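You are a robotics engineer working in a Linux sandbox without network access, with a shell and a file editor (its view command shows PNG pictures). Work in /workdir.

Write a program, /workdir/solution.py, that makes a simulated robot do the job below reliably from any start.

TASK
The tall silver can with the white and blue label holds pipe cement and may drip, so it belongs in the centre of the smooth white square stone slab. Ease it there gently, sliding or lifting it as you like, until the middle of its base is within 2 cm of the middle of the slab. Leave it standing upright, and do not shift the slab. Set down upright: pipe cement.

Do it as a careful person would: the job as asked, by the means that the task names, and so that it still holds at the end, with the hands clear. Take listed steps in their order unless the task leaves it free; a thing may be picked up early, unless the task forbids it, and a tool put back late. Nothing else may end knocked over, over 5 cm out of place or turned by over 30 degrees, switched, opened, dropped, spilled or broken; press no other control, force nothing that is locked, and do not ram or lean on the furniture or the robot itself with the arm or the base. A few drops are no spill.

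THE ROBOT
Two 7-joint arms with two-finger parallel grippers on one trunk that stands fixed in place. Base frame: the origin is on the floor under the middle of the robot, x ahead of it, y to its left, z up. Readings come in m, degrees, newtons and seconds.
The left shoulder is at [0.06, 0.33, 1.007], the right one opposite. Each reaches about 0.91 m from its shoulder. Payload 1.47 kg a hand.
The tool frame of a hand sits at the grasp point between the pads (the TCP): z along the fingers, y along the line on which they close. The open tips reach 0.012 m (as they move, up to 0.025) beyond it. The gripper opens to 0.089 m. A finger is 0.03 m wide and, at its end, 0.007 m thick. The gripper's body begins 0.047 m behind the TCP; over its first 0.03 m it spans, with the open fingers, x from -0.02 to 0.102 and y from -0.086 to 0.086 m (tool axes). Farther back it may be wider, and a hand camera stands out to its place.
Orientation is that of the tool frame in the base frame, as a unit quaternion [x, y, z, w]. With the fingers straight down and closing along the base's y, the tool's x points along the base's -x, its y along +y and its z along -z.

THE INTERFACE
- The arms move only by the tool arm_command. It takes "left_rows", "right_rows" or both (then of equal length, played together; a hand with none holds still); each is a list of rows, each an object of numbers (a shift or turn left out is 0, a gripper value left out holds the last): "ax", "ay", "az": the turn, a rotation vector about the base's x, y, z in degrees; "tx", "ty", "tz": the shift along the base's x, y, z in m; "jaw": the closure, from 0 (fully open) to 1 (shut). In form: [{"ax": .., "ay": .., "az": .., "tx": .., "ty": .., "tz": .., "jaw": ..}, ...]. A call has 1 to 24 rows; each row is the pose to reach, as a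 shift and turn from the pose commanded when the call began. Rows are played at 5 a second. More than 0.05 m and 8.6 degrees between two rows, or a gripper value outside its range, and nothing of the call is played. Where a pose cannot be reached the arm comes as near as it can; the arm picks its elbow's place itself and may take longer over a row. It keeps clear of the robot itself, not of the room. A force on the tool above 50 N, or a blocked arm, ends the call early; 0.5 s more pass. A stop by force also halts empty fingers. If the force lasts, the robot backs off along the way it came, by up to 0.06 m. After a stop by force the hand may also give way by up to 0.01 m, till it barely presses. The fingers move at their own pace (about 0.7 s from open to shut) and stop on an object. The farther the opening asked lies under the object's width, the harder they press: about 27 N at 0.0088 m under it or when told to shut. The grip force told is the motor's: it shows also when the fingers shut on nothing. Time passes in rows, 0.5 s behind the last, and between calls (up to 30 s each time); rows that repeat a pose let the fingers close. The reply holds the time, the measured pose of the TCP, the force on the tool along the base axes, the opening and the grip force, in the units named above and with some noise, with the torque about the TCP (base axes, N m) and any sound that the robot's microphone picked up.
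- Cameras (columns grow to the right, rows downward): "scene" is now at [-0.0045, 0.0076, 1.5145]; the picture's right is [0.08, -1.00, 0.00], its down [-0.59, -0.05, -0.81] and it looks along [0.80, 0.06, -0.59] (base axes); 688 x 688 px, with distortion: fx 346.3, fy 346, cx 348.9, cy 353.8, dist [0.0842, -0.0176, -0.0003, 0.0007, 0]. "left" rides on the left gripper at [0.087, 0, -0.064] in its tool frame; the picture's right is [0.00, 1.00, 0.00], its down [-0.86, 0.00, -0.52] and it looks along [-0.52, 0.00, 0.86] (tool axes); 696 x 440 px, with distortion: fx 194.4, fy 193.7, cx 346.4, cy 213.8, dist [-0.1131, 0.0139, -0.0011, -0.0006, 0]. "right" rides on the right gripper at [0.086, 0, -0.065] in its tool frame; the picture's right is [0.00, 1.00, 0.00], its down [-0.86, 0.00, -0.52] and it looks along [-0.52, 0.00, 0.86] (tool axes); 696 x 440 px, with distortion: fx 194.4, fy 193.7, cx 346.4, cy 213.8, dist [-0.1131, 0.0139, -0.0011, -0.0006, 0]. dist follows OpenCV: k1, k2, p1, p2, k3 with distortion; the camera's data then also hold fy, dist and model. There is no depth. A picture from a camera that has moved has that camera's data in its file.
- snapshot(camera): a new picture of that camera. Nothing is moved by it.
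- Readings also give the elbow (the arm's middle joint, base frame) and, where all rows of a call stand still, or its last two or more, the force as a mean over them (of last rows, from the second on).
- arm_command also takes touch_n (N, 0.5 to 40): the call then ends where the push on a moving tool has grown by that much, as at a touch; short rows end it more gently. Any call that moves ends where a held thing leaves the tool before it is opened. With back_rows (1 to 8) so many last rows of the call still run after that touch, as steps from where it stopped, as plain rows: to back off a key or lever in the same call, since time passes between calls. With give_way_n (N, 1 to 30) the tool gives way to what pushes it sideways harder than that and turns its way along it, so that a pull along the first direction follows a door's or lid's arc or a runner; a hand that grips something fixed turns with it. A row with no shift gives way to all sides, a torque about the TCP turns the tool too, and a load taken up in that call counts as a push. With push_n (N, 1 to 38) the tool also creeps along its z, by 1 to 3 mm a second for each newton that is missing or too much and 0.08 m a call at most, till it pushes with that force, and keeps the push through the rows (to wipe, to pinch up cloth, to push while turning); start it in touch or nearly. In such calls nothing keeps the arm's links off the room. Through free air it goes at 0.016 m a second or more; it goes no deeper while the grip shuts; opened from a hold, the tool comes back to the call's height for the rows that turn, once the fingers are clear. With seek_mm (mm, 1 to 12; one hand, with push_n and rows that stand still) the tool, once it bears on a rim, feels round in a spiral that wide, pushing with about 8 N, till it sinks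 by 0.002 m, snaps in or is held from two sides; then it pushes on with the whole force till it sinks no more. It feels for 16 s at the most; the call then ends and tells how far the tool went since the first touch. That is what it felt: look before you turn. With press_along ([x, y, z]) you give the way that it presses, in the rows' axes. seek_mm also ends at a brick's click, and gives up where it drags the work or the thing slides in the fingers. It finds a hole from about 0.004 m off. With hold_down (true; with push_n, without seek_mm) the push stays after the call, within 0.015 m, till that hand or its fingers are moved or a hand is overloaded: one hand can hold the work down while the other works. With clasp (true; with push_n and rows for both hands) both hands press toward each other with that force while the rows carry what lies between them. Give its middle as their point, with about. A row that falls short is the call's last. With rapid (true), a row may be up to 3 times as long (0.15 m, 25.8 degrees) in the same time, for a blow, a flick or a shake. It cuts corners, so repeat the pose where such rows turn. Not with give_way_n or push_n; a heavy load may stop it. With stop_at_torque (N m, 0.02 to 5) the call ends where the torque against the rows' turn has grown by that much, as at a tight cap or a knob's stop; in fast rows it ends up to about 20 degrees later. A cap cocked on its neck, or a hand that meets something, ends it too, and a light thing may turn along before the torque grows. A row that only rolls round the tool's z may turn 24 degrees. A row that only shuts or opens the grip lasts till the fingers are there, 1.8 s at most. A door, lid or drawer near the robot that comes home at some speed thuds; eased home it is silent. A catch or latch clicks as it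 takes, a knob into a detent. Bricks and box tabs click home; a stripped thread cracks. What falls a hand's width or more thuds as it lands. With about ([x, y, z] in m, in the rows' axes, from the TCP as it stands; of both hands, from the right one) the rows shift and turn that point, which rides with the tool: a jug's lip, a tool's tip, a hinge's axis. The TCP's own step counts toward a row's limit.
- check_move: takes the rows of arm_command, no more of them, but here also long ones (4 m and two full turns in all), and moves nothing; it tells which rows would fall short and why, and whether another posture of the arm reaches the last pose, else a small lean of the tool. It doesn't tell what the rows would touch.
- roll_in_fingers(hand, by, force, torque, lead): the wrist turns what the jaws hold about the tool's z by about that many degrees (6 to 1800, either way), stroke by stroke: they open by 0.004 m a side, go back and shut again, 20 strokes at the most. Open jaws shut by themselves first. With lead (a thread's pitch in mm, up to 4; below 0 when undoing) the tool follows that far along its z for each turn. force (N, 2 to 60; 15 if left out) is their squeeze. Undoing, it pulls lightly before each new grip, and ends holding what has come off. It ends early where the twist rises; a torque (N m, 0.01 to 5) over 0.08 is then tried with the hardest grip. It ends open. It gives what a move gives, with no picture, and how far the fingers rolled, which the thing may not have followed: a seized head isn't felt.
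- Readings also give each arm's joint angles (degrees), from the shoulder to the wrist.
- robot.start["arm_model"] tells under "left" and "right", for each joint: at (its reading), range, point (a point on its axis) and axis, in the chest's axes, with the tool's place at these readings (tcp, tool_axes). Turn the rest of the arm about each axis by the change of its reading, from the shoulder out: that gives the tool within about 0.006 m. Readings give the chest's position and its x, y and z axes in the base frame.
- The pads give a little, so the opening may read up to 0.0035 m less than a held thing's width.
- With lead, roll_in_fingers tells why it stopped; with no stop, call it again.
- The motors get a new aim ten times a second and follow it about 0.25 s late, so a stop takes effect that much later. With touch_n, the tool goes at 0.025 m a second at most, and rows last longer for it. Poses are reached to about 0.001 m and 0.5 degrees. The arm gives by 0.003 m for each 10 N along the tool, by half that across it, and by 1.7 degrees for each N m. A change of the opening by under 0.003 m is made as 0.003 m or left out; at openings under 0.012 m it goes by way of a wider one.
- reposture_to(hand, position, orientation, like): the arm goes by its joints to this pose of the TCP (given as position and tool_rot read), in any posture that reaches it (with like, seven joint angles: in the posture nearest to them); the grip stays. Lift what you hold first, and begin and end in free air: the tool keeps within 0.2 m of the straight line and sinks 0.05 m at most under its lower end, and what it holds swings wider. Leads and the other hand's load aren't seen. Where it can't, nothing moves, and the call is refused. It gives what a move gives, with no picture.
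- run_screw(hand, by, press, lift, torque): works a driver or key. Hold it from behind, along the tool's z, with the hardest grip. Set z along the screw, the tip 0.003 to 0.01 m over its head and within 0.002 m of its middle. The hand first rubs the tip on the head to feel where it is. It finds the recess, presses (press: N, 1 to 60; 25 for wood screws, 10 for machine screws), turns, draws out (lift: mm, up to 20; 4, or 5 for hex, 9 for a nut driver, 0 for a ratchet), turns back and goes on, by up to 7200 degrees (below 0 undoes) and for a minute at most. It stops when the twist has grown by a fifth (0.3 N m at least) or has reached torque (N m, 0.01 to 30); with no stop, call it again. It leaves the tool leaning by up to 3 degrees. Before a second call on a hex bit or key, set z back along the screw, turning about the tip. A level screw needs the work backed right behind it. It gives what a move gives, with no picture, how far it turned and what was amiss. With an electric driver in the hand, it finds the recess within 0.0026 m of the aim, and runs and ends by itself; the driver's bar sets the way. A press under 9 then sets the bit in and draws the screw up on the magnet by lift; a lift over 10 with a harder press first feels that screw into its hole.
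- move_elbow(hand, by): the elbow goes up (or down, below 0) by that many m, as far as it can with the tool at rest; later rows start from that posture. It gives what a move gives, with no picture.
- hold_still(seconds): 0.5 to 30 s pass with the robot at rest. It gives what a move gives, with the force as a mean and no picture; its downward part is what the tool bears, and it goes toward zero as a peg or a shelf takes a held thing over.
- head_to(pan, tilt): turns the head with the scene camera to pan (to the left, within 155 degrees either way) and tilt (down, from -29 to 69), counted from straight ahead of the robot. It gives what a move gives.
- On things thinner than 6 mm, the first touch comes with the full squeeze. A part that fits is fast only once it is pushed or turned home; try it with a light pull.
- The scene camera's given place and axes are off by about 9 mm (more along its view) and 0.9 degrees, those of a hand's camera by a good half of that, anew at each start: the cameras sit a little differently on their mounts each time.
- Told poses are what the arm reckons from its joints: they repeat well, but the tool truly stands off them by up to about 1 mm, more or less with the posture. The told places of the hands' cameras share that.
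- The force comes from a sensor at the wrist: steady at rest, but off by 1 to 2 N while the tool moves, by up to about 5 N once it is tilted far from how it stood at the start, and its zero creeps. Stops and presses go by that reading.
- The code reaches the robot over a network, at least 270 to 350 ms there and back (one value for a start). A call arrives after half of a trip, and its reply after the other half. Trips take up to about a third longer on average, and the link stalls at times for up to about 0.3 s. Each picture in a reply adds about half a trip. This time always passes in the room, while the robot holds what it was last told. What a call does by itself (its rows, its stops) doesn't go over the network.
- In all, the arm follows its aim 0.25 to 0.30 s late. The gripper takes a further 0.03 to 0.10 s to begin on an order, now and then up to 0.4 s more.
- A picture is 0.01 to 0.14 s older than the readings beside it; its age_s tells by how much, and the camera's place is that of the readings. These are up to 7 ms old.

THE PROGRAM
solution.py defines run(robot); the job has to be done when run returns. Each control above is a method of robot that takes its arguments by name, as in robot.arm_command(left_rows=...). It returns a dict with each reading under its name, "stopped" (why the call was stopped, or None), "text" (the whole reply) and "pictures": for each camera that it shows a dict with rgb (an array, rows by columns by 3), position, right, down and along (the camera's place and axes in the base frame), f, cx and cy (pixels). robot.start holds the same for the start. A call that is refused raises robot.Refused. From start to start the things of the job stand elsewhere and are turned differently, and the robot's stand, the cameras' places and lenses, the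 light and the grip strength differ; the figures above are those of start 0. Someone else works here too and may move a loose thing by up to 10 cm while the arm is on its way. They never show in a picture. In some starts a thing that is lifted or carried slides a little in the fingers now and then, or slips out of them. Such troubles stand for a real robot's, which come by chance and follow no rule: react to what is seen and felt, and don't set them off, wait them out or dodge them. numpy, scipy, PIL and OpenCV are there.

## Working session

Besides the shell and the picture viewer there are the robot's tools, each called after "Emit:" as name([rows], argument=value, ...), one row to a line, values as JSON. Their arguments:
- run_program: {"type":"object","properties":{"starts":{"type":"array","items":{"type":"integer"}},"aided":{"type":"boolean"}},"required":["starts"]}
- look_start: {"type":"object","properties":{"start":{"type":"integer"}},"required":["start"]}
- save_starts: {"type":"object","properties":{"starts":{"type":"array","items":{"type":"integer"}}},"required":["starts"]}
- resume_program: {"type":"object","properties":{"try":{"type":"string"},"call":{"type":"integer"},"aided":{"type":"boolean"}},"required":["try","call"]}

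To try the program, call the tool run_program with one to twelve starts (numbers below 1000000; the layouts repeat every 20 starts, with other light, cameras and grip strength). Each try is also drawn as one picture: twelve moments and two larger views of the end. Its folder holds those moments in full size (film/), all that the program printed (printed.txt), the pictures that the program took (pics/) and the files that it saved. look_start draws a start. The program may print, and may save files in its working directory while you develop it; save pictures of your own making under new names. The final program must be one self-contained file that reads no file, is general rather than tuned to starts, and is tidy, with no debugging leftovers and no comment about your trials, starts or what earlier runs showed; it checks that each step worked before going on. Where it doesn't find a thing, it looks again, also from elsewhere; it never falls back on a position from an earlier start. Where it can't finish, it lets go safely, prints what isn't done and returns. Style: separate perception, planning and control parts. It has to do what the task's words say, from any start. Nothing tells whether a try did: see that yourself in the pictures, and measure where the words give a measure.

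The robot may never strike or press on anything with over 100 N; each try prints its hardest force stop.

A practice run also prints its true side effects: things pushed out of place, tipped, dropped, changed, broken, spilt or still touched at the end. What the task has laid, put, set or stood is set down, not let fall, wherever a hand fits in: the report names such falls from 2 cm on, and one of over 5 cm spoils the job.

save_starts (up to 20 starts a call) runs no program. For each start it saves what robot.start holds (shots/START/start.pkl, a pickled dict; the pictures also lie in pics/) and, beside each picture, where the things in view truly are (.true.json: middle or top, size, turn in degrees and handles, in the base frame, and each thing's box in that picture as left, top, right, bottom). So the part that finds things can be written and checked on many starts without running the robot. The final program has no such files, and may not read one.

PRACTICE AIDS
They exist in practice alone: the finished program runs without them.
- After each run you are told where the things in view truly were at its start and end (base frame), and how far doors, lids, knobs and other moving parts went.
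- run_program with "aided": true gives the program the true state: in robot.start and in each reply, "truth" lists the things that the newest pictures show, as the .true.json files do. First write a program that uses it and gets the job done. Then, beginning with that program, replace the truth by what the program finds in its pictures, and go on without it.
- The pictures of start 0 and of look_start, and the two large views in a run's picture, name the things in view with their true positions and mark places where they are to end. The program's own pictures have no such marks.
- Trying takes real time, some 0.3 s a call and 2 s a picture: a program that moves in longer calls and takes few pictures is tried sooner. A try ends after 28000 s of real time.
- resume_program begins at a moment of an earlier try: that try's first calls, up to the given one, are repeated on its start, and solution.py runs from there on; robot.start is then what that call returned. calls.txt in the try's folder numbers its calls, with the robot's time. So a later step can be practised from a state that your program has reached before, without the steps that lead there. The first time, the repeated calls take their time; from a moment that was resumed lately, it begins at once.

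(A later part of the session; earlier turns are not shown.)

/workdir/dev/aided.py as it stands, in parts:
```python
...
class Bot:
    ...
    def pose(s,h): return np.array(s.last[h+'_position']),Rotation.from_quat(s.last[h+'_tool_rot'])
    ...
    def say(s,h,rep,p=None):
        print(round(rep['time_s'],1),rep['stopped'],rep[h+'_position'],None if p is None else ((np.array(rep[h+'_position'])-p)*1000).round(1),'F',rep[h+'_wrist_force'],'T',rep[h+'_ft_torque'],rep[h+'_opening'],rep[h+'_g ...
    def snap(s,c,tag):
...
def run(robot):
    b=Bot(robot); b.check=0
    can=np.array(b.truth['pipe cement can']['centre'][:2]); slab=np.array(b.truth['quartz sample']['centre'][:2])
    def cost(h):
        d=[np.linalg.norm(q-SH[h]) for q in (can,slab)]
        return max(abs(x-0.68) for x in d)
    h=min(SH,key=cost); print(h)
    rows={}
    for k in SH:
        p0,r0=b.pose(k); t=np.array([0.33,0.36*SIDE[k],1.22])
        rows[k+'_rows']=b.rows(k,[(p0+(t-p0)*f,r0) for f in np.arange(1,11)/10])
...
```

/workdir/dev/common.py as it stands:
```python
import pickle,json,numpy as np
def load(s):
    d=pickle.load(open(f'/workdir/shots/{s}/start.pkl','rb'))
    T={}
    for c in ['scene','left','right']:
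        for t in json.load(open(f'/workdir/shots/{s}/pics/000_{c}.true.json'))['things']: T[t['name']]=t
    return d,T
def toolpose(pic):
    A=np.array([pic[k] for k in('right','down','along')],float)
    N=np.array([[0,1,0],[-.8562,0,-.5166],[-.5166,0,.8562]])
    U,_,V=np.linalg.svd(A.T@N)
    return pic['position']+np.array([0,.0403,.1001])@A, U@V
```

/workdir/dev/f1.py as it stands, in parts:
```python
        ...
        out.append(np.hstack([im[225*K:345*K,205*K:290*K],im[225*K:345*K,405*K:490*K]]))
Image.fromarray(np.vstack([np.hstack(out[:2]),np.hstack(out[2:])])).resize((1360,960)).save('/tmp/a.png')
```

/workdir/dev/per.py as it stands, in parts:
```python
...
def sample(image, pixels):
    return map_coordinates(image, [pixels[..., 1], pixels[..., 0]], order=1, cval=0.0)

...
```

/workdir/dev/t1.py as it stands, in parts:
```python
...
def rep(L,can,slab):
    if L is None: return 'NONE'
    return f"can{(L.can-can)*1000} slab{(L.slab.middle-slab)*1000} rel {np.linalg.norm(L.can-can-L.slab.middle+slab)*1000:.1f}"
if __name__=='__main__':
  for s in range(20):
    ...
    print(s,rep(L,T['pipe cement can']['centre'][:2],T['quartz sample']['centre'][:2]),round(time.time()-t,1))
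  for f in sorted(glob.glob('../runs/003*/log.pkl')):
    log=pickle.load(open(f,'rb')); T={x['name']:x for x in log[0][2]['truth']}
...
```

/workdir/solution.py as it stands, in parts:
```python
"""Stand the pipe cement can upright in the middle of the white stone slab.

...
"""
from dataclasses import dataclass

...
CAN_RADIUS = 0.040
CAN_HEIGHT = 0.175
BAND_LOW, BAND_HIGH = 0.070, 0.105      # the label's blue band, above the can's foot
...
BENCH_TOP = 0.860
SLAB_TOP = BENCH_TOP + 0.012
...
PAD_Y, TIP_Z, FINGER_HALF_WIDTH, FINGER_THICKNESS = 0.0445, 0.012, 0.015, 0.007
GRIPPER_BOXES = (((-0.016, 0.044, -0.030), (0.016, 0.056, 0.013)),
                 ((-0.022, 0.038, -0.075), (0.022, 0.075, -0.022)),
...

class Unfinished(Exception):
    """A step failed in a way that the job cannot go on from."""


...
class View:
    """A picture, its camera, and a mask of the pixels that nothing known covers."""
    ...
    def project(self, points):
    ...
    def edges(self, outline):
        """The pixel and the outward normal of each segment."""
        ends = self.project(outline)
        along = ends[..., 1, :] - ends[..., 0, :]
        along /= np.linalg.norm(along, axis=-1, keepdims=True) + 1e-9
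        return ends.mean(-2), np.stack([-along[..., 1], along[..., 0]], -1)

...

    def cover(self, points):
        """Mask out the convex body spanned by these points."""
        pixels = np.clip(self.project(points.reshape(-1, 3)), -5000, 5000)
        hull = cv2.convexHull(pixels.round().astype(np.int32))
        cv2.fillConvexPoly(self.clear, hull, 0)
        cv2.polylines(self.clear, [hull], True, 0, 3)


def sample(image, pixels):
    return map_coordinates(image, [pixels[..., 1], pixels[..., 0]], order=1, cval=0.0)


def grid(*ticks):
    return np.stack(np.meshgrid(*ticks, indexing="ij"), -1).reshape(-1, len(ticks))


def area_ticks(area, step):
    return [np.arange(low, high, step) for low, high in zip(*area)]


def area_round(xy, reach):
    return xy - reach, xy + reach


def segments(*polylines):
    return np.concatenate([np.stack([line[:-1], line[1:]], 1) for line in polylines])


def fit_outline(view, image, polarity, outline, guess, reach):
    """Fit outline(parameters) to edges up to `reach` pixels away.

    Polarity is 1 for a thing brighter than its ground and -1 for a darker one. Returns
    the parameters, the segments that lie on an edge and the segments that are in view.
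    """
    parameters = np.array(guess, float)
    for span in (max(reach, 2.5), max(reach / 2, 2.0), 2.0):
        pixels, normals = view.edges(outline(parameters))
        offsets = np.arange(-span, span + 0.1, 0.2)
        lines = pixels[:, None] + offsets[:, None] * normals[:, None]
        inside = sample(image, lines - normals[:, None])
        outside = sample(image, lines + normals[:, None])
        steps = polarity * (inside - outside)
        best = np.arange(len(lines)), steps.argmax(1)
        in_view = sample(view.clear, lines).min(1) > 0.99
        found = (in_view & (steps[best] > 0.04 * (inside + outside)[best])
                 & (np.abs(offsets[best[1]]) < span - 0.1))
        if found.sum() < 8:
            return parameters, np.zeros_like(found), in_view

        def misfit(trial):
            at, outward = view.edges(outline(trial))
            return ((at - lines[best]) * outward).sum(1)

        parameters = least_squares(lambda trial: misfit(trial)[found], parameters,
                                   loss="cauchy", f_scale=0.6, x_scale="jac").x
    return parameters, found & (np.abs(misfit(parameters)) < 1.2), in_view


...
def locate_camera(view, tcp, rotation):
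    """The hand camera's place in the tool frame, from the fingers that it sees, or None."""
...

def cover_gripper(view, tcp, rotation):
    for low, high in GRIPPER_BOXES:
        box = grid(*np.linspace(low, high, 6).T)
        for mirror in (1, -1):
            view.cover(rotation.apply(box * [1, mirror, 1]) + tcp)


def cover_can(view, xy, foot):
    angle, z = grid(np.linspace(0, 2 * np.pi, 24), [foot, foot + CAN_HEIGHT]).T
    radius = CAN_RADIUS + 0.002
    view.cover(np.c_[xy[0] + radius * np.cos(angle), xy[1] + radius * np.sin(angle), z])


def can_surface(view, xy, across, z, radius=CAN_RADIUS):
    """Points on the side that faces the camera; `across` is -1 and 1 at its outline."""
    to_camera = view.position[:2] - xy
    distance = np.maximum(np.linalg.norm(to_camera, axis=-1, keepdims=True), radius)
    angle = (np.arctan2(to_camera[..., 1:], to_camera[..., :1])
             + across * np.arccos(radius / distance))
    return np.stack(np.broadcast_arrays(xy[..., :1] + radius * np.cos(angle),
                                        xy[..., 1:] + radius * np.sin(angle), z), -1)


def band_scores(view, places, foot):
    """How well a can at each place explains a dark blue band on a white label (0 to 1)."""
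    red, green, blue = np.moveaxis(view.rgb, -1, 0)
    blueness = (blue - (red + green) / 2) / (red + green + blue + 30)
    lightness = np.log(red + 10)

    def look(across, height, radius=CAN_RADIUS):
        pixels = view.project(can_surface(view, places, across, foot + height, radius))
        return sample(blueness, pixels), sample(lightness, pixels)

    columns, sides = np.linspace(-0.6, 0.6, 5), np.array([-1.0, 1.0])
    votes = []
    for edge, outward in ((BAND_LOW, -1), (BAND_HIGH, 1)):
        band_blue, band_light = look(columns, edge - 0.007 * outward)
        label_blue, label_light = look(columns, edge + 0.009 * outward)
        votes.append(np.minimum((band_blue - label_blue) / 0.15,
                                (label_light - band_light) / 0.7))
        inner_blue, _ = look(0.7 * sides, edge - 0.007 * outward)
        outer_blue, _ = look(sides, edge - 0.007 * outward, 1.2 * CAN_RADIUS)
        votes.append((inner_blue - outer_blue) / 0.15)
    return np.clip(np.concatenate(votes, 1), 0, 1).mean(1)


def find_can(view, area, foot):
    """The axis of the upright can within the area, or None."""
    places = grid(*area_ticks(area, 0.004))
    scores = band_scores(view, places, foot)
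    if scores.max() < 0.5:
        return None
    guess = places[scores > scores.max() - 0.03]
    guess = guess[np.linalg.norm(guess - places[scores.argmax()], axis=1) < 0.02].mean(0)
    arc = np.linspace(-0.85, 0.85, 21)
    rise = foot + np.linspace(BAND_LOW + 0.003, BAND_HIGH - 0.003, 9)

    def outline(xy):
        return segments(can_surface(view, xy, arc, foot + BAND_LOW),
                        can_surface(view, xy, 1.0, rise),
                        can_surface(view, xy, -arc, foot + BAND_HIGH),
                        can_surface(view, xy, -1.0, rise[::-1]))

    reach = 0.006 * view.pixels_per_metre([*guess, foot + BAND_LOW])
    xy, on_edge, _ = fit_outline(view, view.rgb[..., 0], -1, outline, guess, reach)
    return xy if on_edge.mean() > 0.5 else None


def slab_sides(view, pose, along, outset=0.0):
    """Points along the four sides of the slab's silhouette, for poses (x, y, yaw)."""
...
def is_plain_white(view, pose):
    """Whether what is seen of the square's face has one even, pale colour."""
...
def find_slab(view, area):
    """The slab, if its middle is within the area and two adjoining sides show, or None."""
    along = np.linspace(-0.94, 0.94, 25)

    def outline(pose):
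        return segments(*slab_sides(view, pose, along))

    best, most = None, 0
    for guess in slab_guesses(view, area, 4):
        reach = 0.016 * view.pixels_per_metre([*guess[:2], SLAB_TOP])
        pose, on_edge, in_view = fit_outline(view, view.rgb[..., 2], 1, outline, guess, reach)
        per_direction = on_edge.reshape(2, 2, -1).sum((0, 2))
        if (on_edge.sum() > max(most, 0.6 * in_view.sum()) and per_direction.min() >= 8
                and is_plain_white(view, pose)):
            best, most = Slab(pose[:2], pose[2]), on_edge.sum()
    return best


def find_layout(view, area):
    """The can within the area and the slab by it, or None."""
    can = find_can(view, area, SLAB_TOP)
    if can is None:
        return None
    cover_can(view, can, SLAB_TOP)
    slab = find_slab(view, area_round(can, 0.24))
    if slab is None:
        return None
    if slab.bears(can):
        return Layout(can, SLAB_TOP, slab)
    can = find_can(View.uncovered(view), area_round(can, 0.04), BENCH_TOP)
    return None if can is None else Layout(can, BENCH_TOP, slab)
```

```bash
cd /workdir; python3 - <<'E'
s=open('solution.py').read()
s=s.replace("""    can = find_can(View.uncovered(view), area_round(can, 0.04), BENCH_TOP)
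""","""    can = find_can(view, area_round(can, 0.04), BENCH_TOP)
""")
s=s.replace("""    cover_can(view, can, SLAB_TOP)
    slab = find_slab(view, area_round(can, 0.24))""","""    slab = find_slab(view.without(can_body(can, SLAB_TOP)), area_round(can, 0.24))""")
s=s.replace('''    def cover(self, points):
        """Mask out the convex body spanned by these points."""
        pixels = np.clip(self.project(points.reshape(-1, 3)), -5000, 5000)
        hull = cv2.convexHull(pixels.round().astype(np.int32))
        cv2.fillConvexPoly(self.clear, hull, 0)
        cv2.polylines(self.clear, [hull], True, 0, 3)
''','''    def without(self, *bodies):
        """This view with convex bodies, each given by its points, masked out."""
        masked = copy(self)
        masked.clear = self.clear.copy()
        for points in bodies:
            pixels = np.clip(self.project(points), -5000, 5000)
            hull = cv2.convexHull(pixels.round().astype(np.int32))
            cv2.fillConvexPoly(masked.clear, hull, 0)
            cv2.polylines(masked.clear, [hull], True, 0, 3)
        return masked
''')
s=s.replace("from dataclasses import","from copy import copy\nfrom dataclasses import")
a=s.index("def cover_gripper"); b=s.index("def can_surface")
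s=s[:a]+'''def gripper_bodies(tcp, rotation):
    return [rotation.apply(grid(*np.linspace(low, high, 6).T) * [1, mirror, 1]) + tcp
            for low, high in GRIPPER_BOXES for mirror in (1, -1)]


def can_body(xy, foot):
    angle, z = grid(np.linspace(0, 2 * np.pi, 24), [foot, foot + CAN_HEIGHT]).T
    radius = CAN_RADIUS + 0.002
    return np.c_[xy[0] + radius * np.cos(angle), xy[1] + radius * np.sin(angle), z]


'''+s[b:]
open('solution.py','w').write(s)
E
cd dev; cat > diag.py <<'E'
import sys,glob,time; sys.path.insert(0,'/workdir')
from common import *
import solution as S, cv2
from scipy.spatial.transform import Rotation
from PIL import Image
np.set_printoptions(precision=1,suppress=True,linewidth=200)
REC=[]
_f=S.fit_outline
def fit(view,image,pol,outline,guess,reach):
    r=_f(view,image,pol,outline,guess,reach); REC.append((view,outline,guess,r)); return r
S.fit_outline=fit
_b=S.band_scores
SC=[]
def bs(v,p,f):
    r=_b(v,p,f); far=np.linalg.norm(p-p[r.argmax()],axis=1)>.06; SC.append((r.max(),r[far].max() if far.any() else 0)); return r
S.band_scores=bs
def cases():
    for s in range(20):
        d,T=load(s); yield f's{s}','scene',d['pictures']['scene'],np.array(T['pipe cement can']['centre'][:2]),np.array(T['quartz sample']['centre'][:2])
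    for f in sorted(glob.glob('../runs/003*/log.pkl')):
        log=pickle.load(open(f,'rb')); T={x['name']:x for x in log[0][2]['truth']}
        can=np.array(T['pipe cement can']['centre'][:2]); slab=np.array(T['quartz sample']['centre'][:2])
        end=[x for t,c,r in log if t=='end' for x in r['truth'] if x['name']=='pipe cement can'][0]['centre'][:2]
        for t,h,r in log:
            if t in('around','lifted','over','back') or (h=='scene' and t!='clear'): continue
            yield f[17:-8]+t,h,r['pictures'][h],np.array(end) if t in('back','end') else can,slab
mount=None
def process(name,h,pic,can,slab):
    global mount
    REC.clear(); SC.clear(); v=S.View(pic); txt=name
    if h!='scene':
        p,M=toolpose(pic); R=Rotation.from_matrix(M); m=S.locate_camera(v,p,R)
        txt+=f' fing{REC[0][3][1].reshape(2,-1).mean(1)*100}'
        if m is not None or mount is None: mount=m
        v.position=p+R.apply(mount); v=v.without(*S.gripper_bodies(p,R))
    n=len(REC)
    L=S.find_layout(v,S.WORK_AREA if h=='scene' else S.area_round(can+.0013,.15))
    txt+=f' band {SC[0][0]:.2f}/{SC[0][1]:.2f} '+' '.join(f'{r[1].sum()}/{r[2].sum()}' for *_,r in REC[n:])
    txt+=' NONE' if L is None else f" can{(L.can-can)*1000} slab{(L.slab.middle-slab)*1000}"+('' if L.foot==S.SLAB_TOP else ' OFF SLAB')
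    return txt,L,v
def draw(v,pic,can,K=3,W=110):
    im=cv2.resize(pic['rgb'],None,fx=K,fy=K,interpolation=cv2.INTER_CUBIC)
    m=cv2.resize(REC[-1][0].clear if REC else v.clear,None,fx=K,fy=K); im=(im*(0.65+0.35*m[...,None])).astype(np.uint8)
    for view,outline,guess,(par,ok,seen) in REC:
        px,_=view.edges(outline(par))
        for q,o,s in zip(px,ok,seen):
            if s: cv2.circle(im,tuple(int(x) for x in ((q+.5)*K-.5).round()),2,(0,255,0) if o else (255,0,0),-1)
    c=(v.project(np.r_[can,.93])*K).astype(int)
    return cv2.getRectSubPix(im,(2*W*K,2*W*K*3//4),(float(c[0]),float(c[1])))
if __name__=='__main__':
    want=sys.argv[1:]; ims=[]
    for c in cases():
        if want and c[0] not in want and not (c[0].endswith('hover')): continue
        txt,L,v=process(*c)
        if not want or c[0] in want: print(txt)
        if c[0] in want: ims.append(draw(v,c[2],c[3]) if c[1]=='scene' else draw(v,c[2],c[3],2,165))
    if ims:
        if len(ims)%2: ims.append(ims[0]*0)
        Image.fromarray(np.vstack([np.hstack(ims[k:k+2]) for k in range(0,len(ims),2)])).save('/tmp/a.png')
E
python3 diag.py | cut -c1-150; python3 diag.py s15 14near 15near 1hover >/dev/null
```

```text
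s0 band 0.91/0.62 54/56 65/68 42/67 48/73 36/75 can[ 12.5 -21.5] slab[ 14.4 -21.5]
s1 band 0.86/0.34 53/56 61/64 49/96 55/96 50/96 can[-1.9  2.8] slab[1.6 4.9]
s2 band 0.89/0.44 51/56 62/75 34/74 31/80 31/74 can[  3.1 -21.5] slab[  3.6 -18.4]
s3 band 0.85/0.65 54/56 68/72 31/54 42/79 11/82 can[14.7 -3.5] slab[19.9 -3. ]
s4 band 0.87/0.34 50/56 84/84 33/90 39/79 84/84 can[12.2 -2.9] slab[11.7 -3.4]
s5 band 0.80/0.33 56/56 62/78 37/82 61/78 32/71 can[12.   1.9] slab[15.3  2.3]
s6 band 0.73/0.60 46/56 67/79 28/85 31/84 44/81 can[-9.3 -5.7] slab[-4.9 -5.8]
s7 band 0.79/0.41 49/56 64/82 25/85 28/85 33/84 can[-3.9  7.6] slab[-1.9  8.8]
s8 band 0.85/0.62 49/56 65/80 29/85 39/80 24/84 can[15.3 -8.7] slab[21.1 -6.6]
s9 band 0.70/0.34 44/56 74/78 40/85 50/90 40/79 can[-16.2  13.9] slab[-15.3  14.6]
s10 band 0.87/0.34 53/56 56/66 37/70 31/80 31/65 can[-0.4 16.9] slab[-0.  16.9]
s11 band 0.91/0.33 56/56 57/64 50/96 49/96 51/96 can[-5.4 14.8] slab[-4.7 17.4]
s12 band 0.70/0.45 45/56 57/77 31/84 45/96 39/84 can[-17.8  -6.5] slab[-21.   -3.3]
s13 band 0.75/0.60 51/56 65/78 31/90 37/96 35/94 can[-8.3  4.6] slab[-10.5   8.3]
s14 band 0.72/0.38 55/56 76/76 51/96 49/96 49/96 can[-5.2 13.5] slab[-0.8 15.6]
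s15 band 0.89/0.63 45/56 45/82 39/86 28/84 32/85 NONE
s16 band 0.91/0.64 50/56 77/84 42/83 26/96 29/96 can[ 8.4 -8.8] slab[10.8 -9.2]
s17 band 0.75/0.62 52/56 74/79 37/82 42/75 54/76 can[ 14.8 -15.7] slab[ 16.7 -16.1]
s18 band 0.87/0.63 49/56 61/80 28/88 22/84 16/84 can[28.4 -4.5] slab[25.5 -5.1]
s19 band 0.65/0.60 47/56 81/81 39/83 47/78 27/84 can[7.5 3.4] slab[11.9  3.2]
1clear band 0.87/0.51 54/56 62/64 49/96 55/96 49/96 can[-2.   2.9] slab[1.6 4.9]
1hover fing[ 88.9 100. ] band 0.67/0.21 52/56 68/68 22/59 8/71 29/62 can[ 0.4 -1.7] slab[ 0.5 -5. ]
1pre fing[92.6 96.3] band 0.86/0.37 56/56 65/65 24/42 12/65 37/54 can[-0.1 -0.7] slab[ 0.2 -3.8]
1near fing[ 88.9 100. ] band 0.67/0.32 55/56 36/36 19/53 9/49 12/57 can[ 0.5 -0.9] slab[-0.1 -3.2]
1end fing[ 74.1 100. ] band 0.65/0.19 54/56 33/33 15/71 15/59 26/73 can[ 0.2 -2.1] slab[-0.4 -4.5]
14clear band 0.72/0.46 55/56 76/76 51/96 54/81 49/96 can[-5.2 13.6] slab[-0.3 15.4]
14hover fing[ 96.3 100. ] band 0.82/0.27 52/56 65/65 14/66 39/50 22/72 can[0.6 2.4] slab[2.8 5.1]
14pre fing[100.   59.3] band 0.91/0.38 55/56 57/57 36/49 26/49 30/45 can[-0.2  1.6] slab[1.8 4. ]
14near fing[100.  63.] band 0.80/0.22 54/56 37/37 30/36 18/67 25/96 NONE
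14end fing[100.   81.5] band 0.80/0.22 53/56 28/28 16/66 15/55 8/49 can[1.1 2.9] slab[1.9 3.5]
15clear band 0.90/0.64 45/56 49/82 22/84 31/85 31/82 NONE
15hover fing[ 96.3 100. ] band 0.67/0.25 49/56 25/69 30/30 14/66 9/86 can[-0.4  2.3] slab[0.5 1.4]
15pre fing[ 96.3 100. ] band 0.81/0.33 50/56 31/31 26/67 0/32 8/34 can[-0.   1.9] slab[0.5 0.9]
15near fing[96.3 96.3] band 0.47/0.29  NONE
15end fing[ 96.3 100. ] band 0.54/0.23 56/56 68/68 68/68 39/73 49/64 can[0.3 2.1] slab[1.4 1.1]
3clear band 0.85/0.65 53/56 70/72 42/79 71/72 25/75 can[14.7 -3.3] slab[19.8 -2.8]
3hover fing[100. 100.] band 0.82/0.21 54/56 61/62 44/63 70/96 20/61 can[-1.   0.4] slab[-0.6  3.4]
3pre fing[100. 100.] band 0.93/0.26 56/56 57/59 17/69 17/65 40/47 can[-1.4 -0.6] slab[-0.7  2.1]
3near fing[100. 100.] band 0.83/0.35 54/56 27/86 15/58 18/51 0/22 NONE
3end fing[100.   77.8] band 0.79/0.26 52/56 43/43 35/62 12/53 13/54 can[-1.3  0.2] slab[-0.3  2.5]
5clear band 0.79/0.54 56/56 60/76 30/82 60/76 33/75 can[12.   1.9] slab[15.8 -0.2]
5hover fing[ 85.2 100. ] band 0.64/0.31 55/56 70/70 39/63 33/69 22/76 can[1.9 0.5] slab[ 2.4 -1. ]
5pre fing[ 70.4 100. ] band 0.80/0.30 55/56 62/62 26/49 29/86 62/62 can[1.4 0.3] slab[ 1.8 -0.7]
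5near fing[ 77.8 100. ] band 0.67/0.26 54/56 40/40 10/50 22/33 10/58 can[ 1.8 -0.4] slab[ 1.8 -0.8]
5end fing[ 40.7 100. ] band 0.59/0.22 54/56 33/72 26/77 14/82 29/68 NONE
7clear band 0.80/0.41 50/56 78/82 41/84 18/84 6/96 can[-3.8  7.4] slab[-2.2  8.4]
7hover fing[100.   88.9] band 0.83/0.19 47/56 25/74 19/56 19/77 14/71 NONE
7pre fing[100.   96.3] band 0.94/0.30 48/56 26/73 19/38 15/63 16/60 NONE
7near fing[100.   92.6] band 0.72/0.26 51/56 12/57 13/37 19/65 13/50 NONE
7end fing[100.   92.6] band 0.74/0.26 54/56 41/41 39/73 35/66 25/35 can[-1.1 -0.3] slab[-0.7 -1.1]
8clear band 0.87/0.63 49/56 80/80 48/83 32/85 37/81 can[15.2 -8.7] slab[20.9 -6.7]
8hover fing[100. 100.] band 0.63/0.21 50/56 25/72 26/63 23/23 11/70 can[ 0.5 -0.3] slab[ 1.3 -0.7]
8pre fing[100. 100.] band 0.83/0.29 52/56 32/32 19/54 25/73 15/37 can[ 0.1 -0.3] slab[ 0.2 -0.9]
8near fing[100. 100.] band 0.50/0.30 54/56 8/61 9/50 37/96 25/68 NONE
8end fing[96.3 88.9] band 0.55/0.25 56/56 38/38 38/38 31/68 29/63 NONE
9clear band 0.71/0.49 46/56 74/78 39/85 47/90 44/80 can[-16.3  14.1] slab[-15.4  14.3]
9hover fing[ 85.2 100. ] band 0.73/0.22 48/56 20/75 20/85 16/69 20/70 NONE
9pre fing[ 88.9 100. ] band 0.90/0.30 48/56 27/81 14/71 13/71 9/67 NONE
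9near fing[ 85.2 100. ] band 0.70/0.30 49/56 8/59 0/55 14/54 13/44 NONE
9end fing[ 74.1 100. ] band 0.56/0.18 53/56 26/26 11/62 15/66 28/28 can[-0.5 -1.1] slab[-0.5 -0.8]
```

View /tmp/a.png

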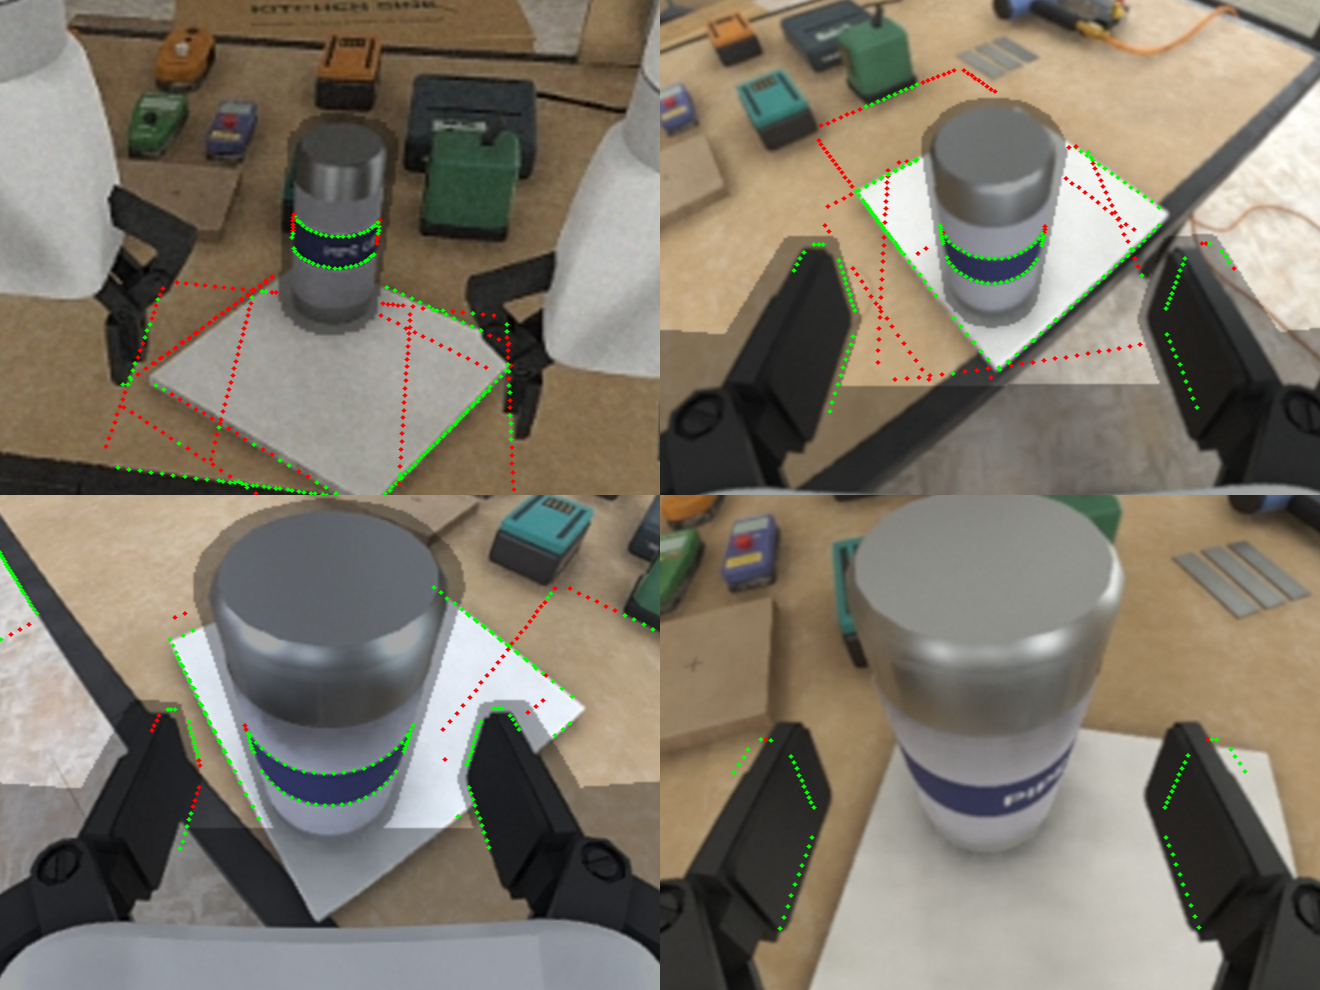

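```bash
cd /workdir/dev; cat > col.py <<'E'
from diag import *
for name,h,pic,can,slab in cases():
    if not (name.startswith('s') or name.endswith('hover')): continue
    v=S.View(pic)
    if h!='scene':
        p,M=toolpose(pic); R=Rotation.from_matrix(M); v.position=p+R.apply(S.locate_camera(v,p,R))
    P=S.grid(*S.area_ticks(S.WORK_AREA,.004)); sc=_b(v,P,.872); near=np.linalg.norm(P-can,axis=1)<.06
    def col(xy,z): 
        px=v.project(S.can_surface(v,xy,np.linspace(-.6,.6,9),.872+z)); return np.array([np.median(S.sample(v.rgb[...,k],px)) for k in range(3)]).round().astype(int)
    a=P[near][sc[near].argmax()]; b=P[~near][sc[~near].argmax()]
    px=v.project(np.c_[slab+(slab-can)*.5+np.random.randn(20,2)*.01,np.full(20,.872)])
    print(name,'band',col(a,.098),col(a,.077),'label',col(a,.116),col(a,.059),'slab',np.array([np.median(S.sample(v.rgb[...,k],px)) for k in range(3)]).astype(int),'| false %.2f'%sc[~near].max(),v.project(np.r_[b,.96]).astype(int),col(b,.098),col(b,.116))
E
python3 col.py
```

```text
Traceback (most recent call last):
  File "/workdir/dev/col.py", line 7, in <module>
    P=S.grid(*S.area_ticks(S.WORK_AREA,.004)); sc=_b(v,P,.872); near=np.linalg.norm(P-can,axis=1)<.06
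                                                  ^^
NameError: name '_b' is not defined
```

```bash
cd /workdir/dev; sed -i 's/^from diag import \*/from diag import *\nfrom diag import _b/' col.py; python3 col.py
```

```text
s0 band [ 68  74 125] [ 69  76 124] label [212 218 235] [208 213 229] slab [219 225 223] | false 0.62 [348 487] [ 53  79 101] [99 92 84]
s1 band [ 58  63 102] [ 59  63 103] label [188 193 205] [179 184 195] slab [198 201 195] | false 0.34 [349 235] [36 34 32] [119  81  45]
s2 band [ 56  61 103] [ 57  62 102] label [181 185 202] [178 183 201] slab [182 185 185] | false 0.44 [658 353] [ 86 106 149] [126 121 111]
s3 band [54 57 99] [54 56 96] label [173 173 191] [167 168 185] slab [153 154 165] | false 0.65 [411 467] [39 54 76] [87 73 62]
s4 band [ 60  63 103] [59 61 99] label [186 186 199] [181 181 193] slab [187 185 181] | false 0.34 [481 253] [59 64 55] [115  91  74]
s5 band [47 47 77] [48 50 79] label [151 150 157] [147 144 152] slab [194 189 184] | false 0.33 [ 93 523] [61 52 50] [41 37 39]
s6 band [63 66 95] [66 67 99] label [179 181 186] [180 182 188] slab [199 199 189] | false 0.60 [337 480] [44 64 82] [112  95  71]
s7 band [48 46 67] [46 45 68] label [139 133 133] [143 137 138] slab [141 134 123] | false 0.41 [361 277] [34 25 20] [97 56 23]
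s8 band [ 55  60 101] [ 56  61 100] label [166 173 191] [165 172 191] slab [183 188 193] | false 0.62 [369 373] [36 59 77] [93 83 69]
s9 band [59 60 90] [60 62 91] label [168 166 174] [169 168 176] slab [177 173 167] | false 0.34 [304 258] [44 37 30] [133  86  44]
s10 band [46 48 81] [46 46 81] label [152 149 162] [149 146 157] slab [171 166 163] | false 0.34 [508 287] [71 83 66] [117  97  75]
s11 band [ 60  64 109] [ 60  65 109] label [189 193 212] [186 187 204] slab [208 210 211] | false 0.33 [334 295] [35 33 32] [104  78  46]
s12 band [ 65  70 103] [ 64  70 103] label [173 179 196] [168 174 190] slab [180 186 186] | false 0.45 [356 279] [47 39 33] [114  73  37]
s13 band [57 59 94] [59 63 96] label [161 161 178] [158 159 177] slab [170 170 173] | false 0.60 [341 397] [35 56 78] [87 75 65]
s14 band [ 65  69 112] [ 55  60 103] label [180 184 205] [174 178 200] slab [155 159 169] | false 0.38 [502 300] [ 80  98 136] [129 115 103]
s15 band [45 46 74] [44 46 72] label [143 142 148] [142 142 146] slab [155 154 147] | false 0.63 [388 427] [29 44 62] [81 68 51]
s16 band [51 58 99] [48 56 97] label [157 169 191] [156 167 189] slab [172 182 189] | false 0.64 [299 445] [34 54 79] [80 77 67]
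s17 band [63 65 95] [59 61 92] label [176 176 182] [172 174 181] slab [179 176 167] | false 0.62 [387 450] [41 62 80] [98 81 63]
s18 band [52 54 88] [54 55 88] label [164 163 174] [162 163 174] slab [168 166 163] | false 0.63 [405 455] [35 53 75] [92 77 60]
s19 band [ 84  83 114] [ 76  75 108] label [204 197 205] [203 196 206] slab [199 191 182] | false 0.60 [402 473] [44 63 81] [100  82  66]
1hover band [ 77  82 130] [ 77  83 130] label [221 225 236] [214 216 233] slab [167 170 168] | false 0.50 [100 205] [57 53 49] [145  89  38]
14hover band [ 70  78 141] [ 77  86 141] label [217 228 253] [221 231 254] slab [207 215 220] | false 0.49 [370 121] [52 48 46] [154 103  52]
15hover band [64 65 94] [ 68  69 100] label [174 172 177] [169 167 172] slab [212 209 198] | false 0.41 [519 142] [100 102 104] [153 148 129]
3hover band [ 61  64 107] [ 66  67 108] label [190 190 200] [191 190 202] slab [207 203 198] | false 0.44 [399 125] [47 42 37] [128  85  47]
5hover band [67 68 99] [59 61 95] label [180 180 185] [174 173 181] slab [154 154 149] | false 0.41 [213 155] [66 74 75] [155 135 105]
7hover band [ 71  73 119] [ 85  84 125] label [206 202 209] [213 209 215] slab [209 204 196] | false 0.45 [288 160] [52 44 39] [145  88  37]
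8hover band [55 58 88] [57 58 90] label [158 159 167] [157 158 166] slab [188 190 185] | false 0.35 [466 157] [ 75  87 105] [100 121 150]
9hover band [ 80  84 120] [ 86  91 128] label [197 199 212] [188 191 207] slab [209 210 207] | false 0.54 [ 80 235] [50 44 42] [125  77  32]
```

```bash
cd /workdir; python3 - <<'E'
s=open('solution.py').read()
a=s.index("def band_scores"); b=s.index("def find_can")
s=s[:a]+'''def band_scores(view, places, foot):
    """How well a can at each place explains an indigo band on a white label (0 to 1)."""
    red, green, blue = np.moveaxis(np.log(view.rgb + 10), -1, 0)
    indigo = blue - green - np.abs(green - red)     # about 0 for grey, less for other hues

    def look(across, height, radius=CAN_RADIUS):
        pixels = view.project(can_surface(view, places, across, foot + height, radius))
        return sample(indigo, pixels), sample(red, pixels)

    columns, sides = np.linspace(-0.6, 0.6, 5), np.array([-1.0, 1.0])
    votes = []
    for edge, outward in ((BAND_LOW, -1), (BAND_HIGH, 1)):
        within = edge - 0.007 * outward
        band_hue, band_light = look(columns, within)
        label_hue, label_light = look(columns, edge + 0.012 * outward)
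        votes.append(np.minimum.reduce([(band_hue - label_hue) / 0.2,
                                        (label_light - band_light) / 0.6,
                                        (label_hue + 0.25) / 0.1]))
        inner_hue, _ = look(0.7 * sides, within)
        outer_hue, _ = look(sides, within, 1.2 * CAN_RADIUS)
        votes.append(np.minimum(inner_hue, inner_hue - outer_hue) / 0.2)
    return np.clip(np.concatenate(votes, 1), 0, 1).mean(1)


'''+s[b:]
a=s.index("GRIPPER_BOXES ="); b=s.index("\n\nclass Unfinished")
s=s[:a]+'''GRIPPER_SKYLINE = ((0.040, 0.000, -0.043), (0.040, 0.024, -0.043), (-0.017, 0.042, -0.040),
                   (-0.017, 0.043, 0.013), (0.017, 0.043, 0.013), (0.017, 0.055, 0.013),
                   (0.022, 0.062, -0.018), (0.022, 0.080, -0.042), (0.022, 0.090, -0.080))
'''+s[b:]
a=s.index("    def without"); b=s.index("\n\ndef sample")
s=s[:a]+'''    def without(self, polygon):
        """This view with a polygon of pixels masked out."""
        masked = copy(self)
        masked.clear = self.clear.copy()
        corners = [polygon.round().astype(np.int32)]
        cv2.fillPoly(masked.clear, corners, 0)
        cv2.polylines(masked.clear, corners, True, 0, 3)
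        return masked
'''+s[b:]
a=s.index("def gripper_bodies"); b=s.index("def can_surface")
s=s[:a]+'''def gripper_silhouette(view, tcp, rotation):
    corners = np.array(GRIPPER_SKYLINE)
    half = np.linspace(corners[:-1], corners[1:], 6, axis=1).reshape(-1, 3)
    skyline = view.project(rotation.apply(np.r_[half[::-1] * [1, -1, 1], half]) + tcp)
    return np.r_[skyline, skyline[[-1, 0]] + [0, len(view.rgb)]]


def can_silhouette(view, xy, foot):
    angle, z = grid(np.linspace(0, 2 * np.pi, 24), [foot, foot + CAN_HEIGHT]).T
    rims = np.c_[xy[0] + CAN_RADIUS * np.cos(angle), xy[1] + CAN_RADIUS * np.sin(angle), z]
    return cv2.convexHull(view.project(rims).astype(np.float32))[:, 0]


'''+s[b:]
s=s.replace("view.without(can_body(can, SLAB_TOP))","view.without(can_silhouette(view, can, SLAB_TOP))")
s=s.replace("def fit_outline(view, image, polarity, outline, guess, reach):","def fit_outline(view, image, polarity, outline, guess, reach, stiffness=0.0):")
s=s.replace('''    Polarity is 1 for a thing brighter than its ground and -1 for a darker one. Returns
    the parameters, the segments that lie on an edge and the segments that are in view.
''','''    Polarity is 1 for a thing brighter than its ground and -1 for a darker one; stiffness
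    (pixels per unit) ties parameters to their guess. Returns the parameters, the segments
    that lie on an edge and the segments that are in view.
''')
s=s.replace('''        parameters = least_squares(lambda trial: misfit(trial)[found], parameters,
                                   loss="cauchy", f_scale=0.6, x_scale="jac").x
''','''        parameters = least_squares(
            lambda trial: np.r_[misfit(trial)[found], stiffness * (trial - guess)],
            parameters, loss="cauchy", f_scale=0.6, x_scale="jac").x
''')
s=s.replace('''    def outline(pose):
        return segments(*slab_sides(view, pose, along))
''','''    def outline(fit):       # its last figure takes up the camera's error in range
        return segments(*slab_sides(view, fit[:3], along, fit[3]))
''')
s=s.replace('''        pose, on_edge, in_view = fit_outline(view, view.rgb[..., 2], 1, outline, guess, reach)
''','''        pose, on_edge, in_view = fit_outline(view, view.rgb[..., 2], 1, outline, np.r_[guess, 0],
                                             reach, stiffness=np.array([0, 0, 0, 300]))
''')
s=s.replace("                and is_plain_white(view, pose)):","                and abs(pose[3]) < 0.008 and is_plain_white(view, pose)):")
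open('solution.py','w').write(s)
E
cd dev; sed -i 's/v=v.without(\*S.gripper_bodies(p,R))/v=v.without(S.gripper_silhouette(v,p,R))/; s/def fit(view,image,pol,outline,guess,reach):/def fit(view,image,pol,outline,guess,reach,**k):/; s/r=_f(view,image,pol,outline,guess,reach);/r=_f(view,image,pol,outline,guess,reach,**k);/' diag.py;  python3 diag.py | grep -v near| cut -c1-150; python3 diag.py 7hover 9hover 15hover 5end >/dev/null
```

```text
s0 band 0.99/0.37 54/56 66/69 43/69 50/75 14/84 can[ 12.5 -21.4] slab[ 14.1 -21.9]
s1 band 1.00/0.27 53/56 63/63 51/96 55/96 52/96 can[-1.9  2.8] slab[0.7 3.3]
s2 band 1.00/0.29 51/56 75/78 37/81 43/78 17/81 can[  3.1 -21.4] slab[  6.2 -19.8]
s3 band 1.00/0.29 54/56 75/77 31/55 46/79 13/83 can[14.7 -3.4] slab[19.7 -2.3]
s4 band 0.95/0.26 50/56 84/84 37/90 40/79 84/84 can[12.2 -2.9] slab[12.8 -3.2]
s5 band 1.00/0.29 56/56 77/81 78/82 36/81 41/79 can[11.9  1.9] slab[17.8  0.8]
s6 band 0.90/0.23 46/56 77/80 26/85 29/86 43/82 can[-9.3 -5.7] slab[-4.8 -4.6]
s7 band 0.89/0.26 49/56 65/82 22/86 32/85 21/90 can[-3.9  7.6] slab[-1.9  8.5]
s8 band 1.00/0.31 49/56 68/82 40/86 42/81 25/84 can[15.3 -8.6] slab[20.5 -6.8]
s9 band 0.90/0.23 44/56 75/79 39/85 48/90 75/79 can[-16.2  13.9] slab[-15.2  14.3]
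s10 band 1.00/0.29 53/56 57/67 37/71 42/65 24/57 can[-0.4 16.9] slab[-0.  16.8]
s11 band 1.00/0.29 56/56 58/64 50/96 49/96 51/96 can[-5.4 14.8] slab[-5.1 16.9]
s12 band 0.88/0.24 45/56 66/79 46/83 43/96 40/84 NONE
s13 band 0.97/0.28 51/56 79/79 41/96 58/96 51/96 can[-8.3  4.6] slab[-9.   6.3]
s14 band 0.97/0.29 55/56 77/77 52/96 50/96 48/96 can[-5.2 13.5] slab[-0.5 15.6]
s15 band 0.98/0.26 45/56 69/81 40/86 45/84 33/86 can[-6.9 -2.9] slab[ 0.9 -7.9]
s16 band 0.96/0.28 50/56 78/85 42/83 37/96 30/96 can[ 8.4 -8.8] slab[10.5 -9.2]
s17 band 0.91/0.25 51/56 75/80 38/83 28/88 42/75 can[ 14.8 -15.6] slab[ 17.  -16.1]
s18 band 0.99/0.26 49/56 76/81 26/90 24/85 47/84 can[28.4 -4.5] slab[27.9 -5.9]
s19 band 0.80/0.25 47/56 82/82 39/84 47/78 29/85 can[7.5 3.4] slab[11.6  3.1]
1clear band 1.00/0.27 54/56 63/63 52/96 56/96 50/96 can[-2.   2.9] slab[0.7 3.5]
1hover fing[ 88.9 100. ] band 0.93/0.26 52/56 71/71 23/63 27/96 0/47 can[ 0.4 -1.7] slab[ 0.7 -5.1]
1pre fing[92.6 96.3] band 1.00/0.29 56/56 65/65 22/45 38/59 18/39 can[-0.1 -0.7] slab[ 0.1 -3.8]
1end fing[ 74.1 100. ] band 0.92/0.24 55/56 42/42 15/75 9/61 26/74 can[ 0.2 -2.1] slab[-0.1 -4.4]
14clear band 0.98/0.28 55/56 77/77 51/96 53/81 49/96 can[-5.2 13.6] slab[-0.  15.3]
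14hover fing[ 96.3 100. ] band 0.96/0.27 52/56 69/69 30/72 35/72 46/65 can[0.6 2.4] slab[2.9 5.1]
14pre fing[100.   59.3] band 1.00/0.31 55/56 61/61 37/49 32/47 35/59 can[-0.2  1.6] slab[1.8 3.9]
14end fing[100.   81.5] band 0.96/0.26 53/56 34/34 10/57 15/66 24/71 can[1.1 2.9] slab[1.9 3.6]
15clear band 0.99/0.27 45/56 73/81 43/84 30/85 35/82 can[-6.8 -2.9] slab[ 1.1 -7.9]
15hover fing[ 96.3 100. ] band 0.85/0.24 49/56 34/34 25/71 13/65 10/84 can[-0.4  2.3] slab[0.7 1.5]
15pre fing[ 96.3 100. ] band 0.90/0.29 50/56 31/31 25/66 10/62 9/29 can[-0.   1.9] slab[1.3 1. ]
15end fing[ 96.3 100. ] band 0.85/0.24 56/56 72/72 13/69 38/73 16/32 can[0.4 2.1] slab[1.4 1.1]
3clear band 1.00/0.28 53/56 77/77 45/80 78/78 0/0 can[14.7 -3.3] slab[19.4 -2.2]
3hover fing[100. 100.] band 0.96/0.27 54/56 60/63 43/67 17/96 54/96 can[-1.   0.4] slab[-0.6  3.2]
3pre fing[100. 100.] band 1.00/0.31 56/56 60/61 44/57 16/71 39/55 can[-1.4 -0.6] slab[-1.3  1.4]
3end fing[100.   77.8] band 0.96/0.27 52/56 56/56 13/56 38/73 24/59 can[-1.3  0.2] slab[-0.4  2.3]
5clear band 0.99/0.29 56/56 80/82 48/82 80/82 43/78 can[12.   1.9] slab[17.   0.6]
5hover fing[ 85.2 100. ] band 0.92/0.26 55/56 71/71 37/60 33/70 33/47 can[1.9 0.5] slab[ 2.2 -0.6]
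5pre fing[ 70.4 100. ] band 0.98/0.29 55/56 64/64 9/57 34/48 32/94 can[1.4 0.3] slab[ 1.5 -0.4]
5end fing[ 40.7 100. ] band 0.87/0.23 54/56 31/74 28/78 37/37 13/82 can[2.  0.5] slab[ 1.9 -0.2]
7clear band 0.90/0.27 50/56 78/82 41/85 15/82 26/92 can[-3.8  7.4] slab[-2.4  8.3]
7hover fing[100.   88.9] band 0.96/0.26 47/56 17/63 21/79 23/71 26/26 can[-1.  -0.4] slab[ 0.3 -0.6]
7pre fing[100.   96.3] band 0.99/0.28 48/56 26/72 16/39 18/61 15/61 NONE
7end fing[100.   92.6] band 0.98/0.27 54/56 50/50 22/71 36/71 33/66 can[-1.1 -0.3] slab[-0.6 -1.2]
8clear band 0.99/0.29 49/56 80/82 48/84 33/85 40/82 can[15.2 -8.7] slab[20.3 -6.9]
8hover fing[100. 100.] band 0.85/0.24 50/56 26/68 31/63 27/27 25/72 can[ 0.5 -0.3] slab[ 1.3 -0.8]
8pre fing[100. 100.] band 0.97/0.28 52/56 31/31 24/73 19/55 15/35 can[ 0.1 -0.3] slab[ 1.6 -0.4]
8end fing[96.3 88.9] band 0.83/0.24 56/56 49/49 48/48 9/65 48/48 can[0.5 0.4] slab[ 2.3 -0.3]
9clear band 0.91/0.22 46/56 75/79 40/85 45/90 75/79 can[-16.3  14.1] slab[-15.2  14.3]
9hover fing[ 85.2 100. ] band 0.89/0.23 48/56 25/75 24/78 15/72 19/71 NONE
9pre fing[ 88.9 100. ] band 1.00/0.26 48/56 24/80 27/84 12/65 14/54 NONE
9end fing[ 74.1 100. ] band 0.91/0.24 53/56 33/33 11/63 15/67 0/46 can[-0.5 -1.1] slab[-0.5 -0.9]
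```

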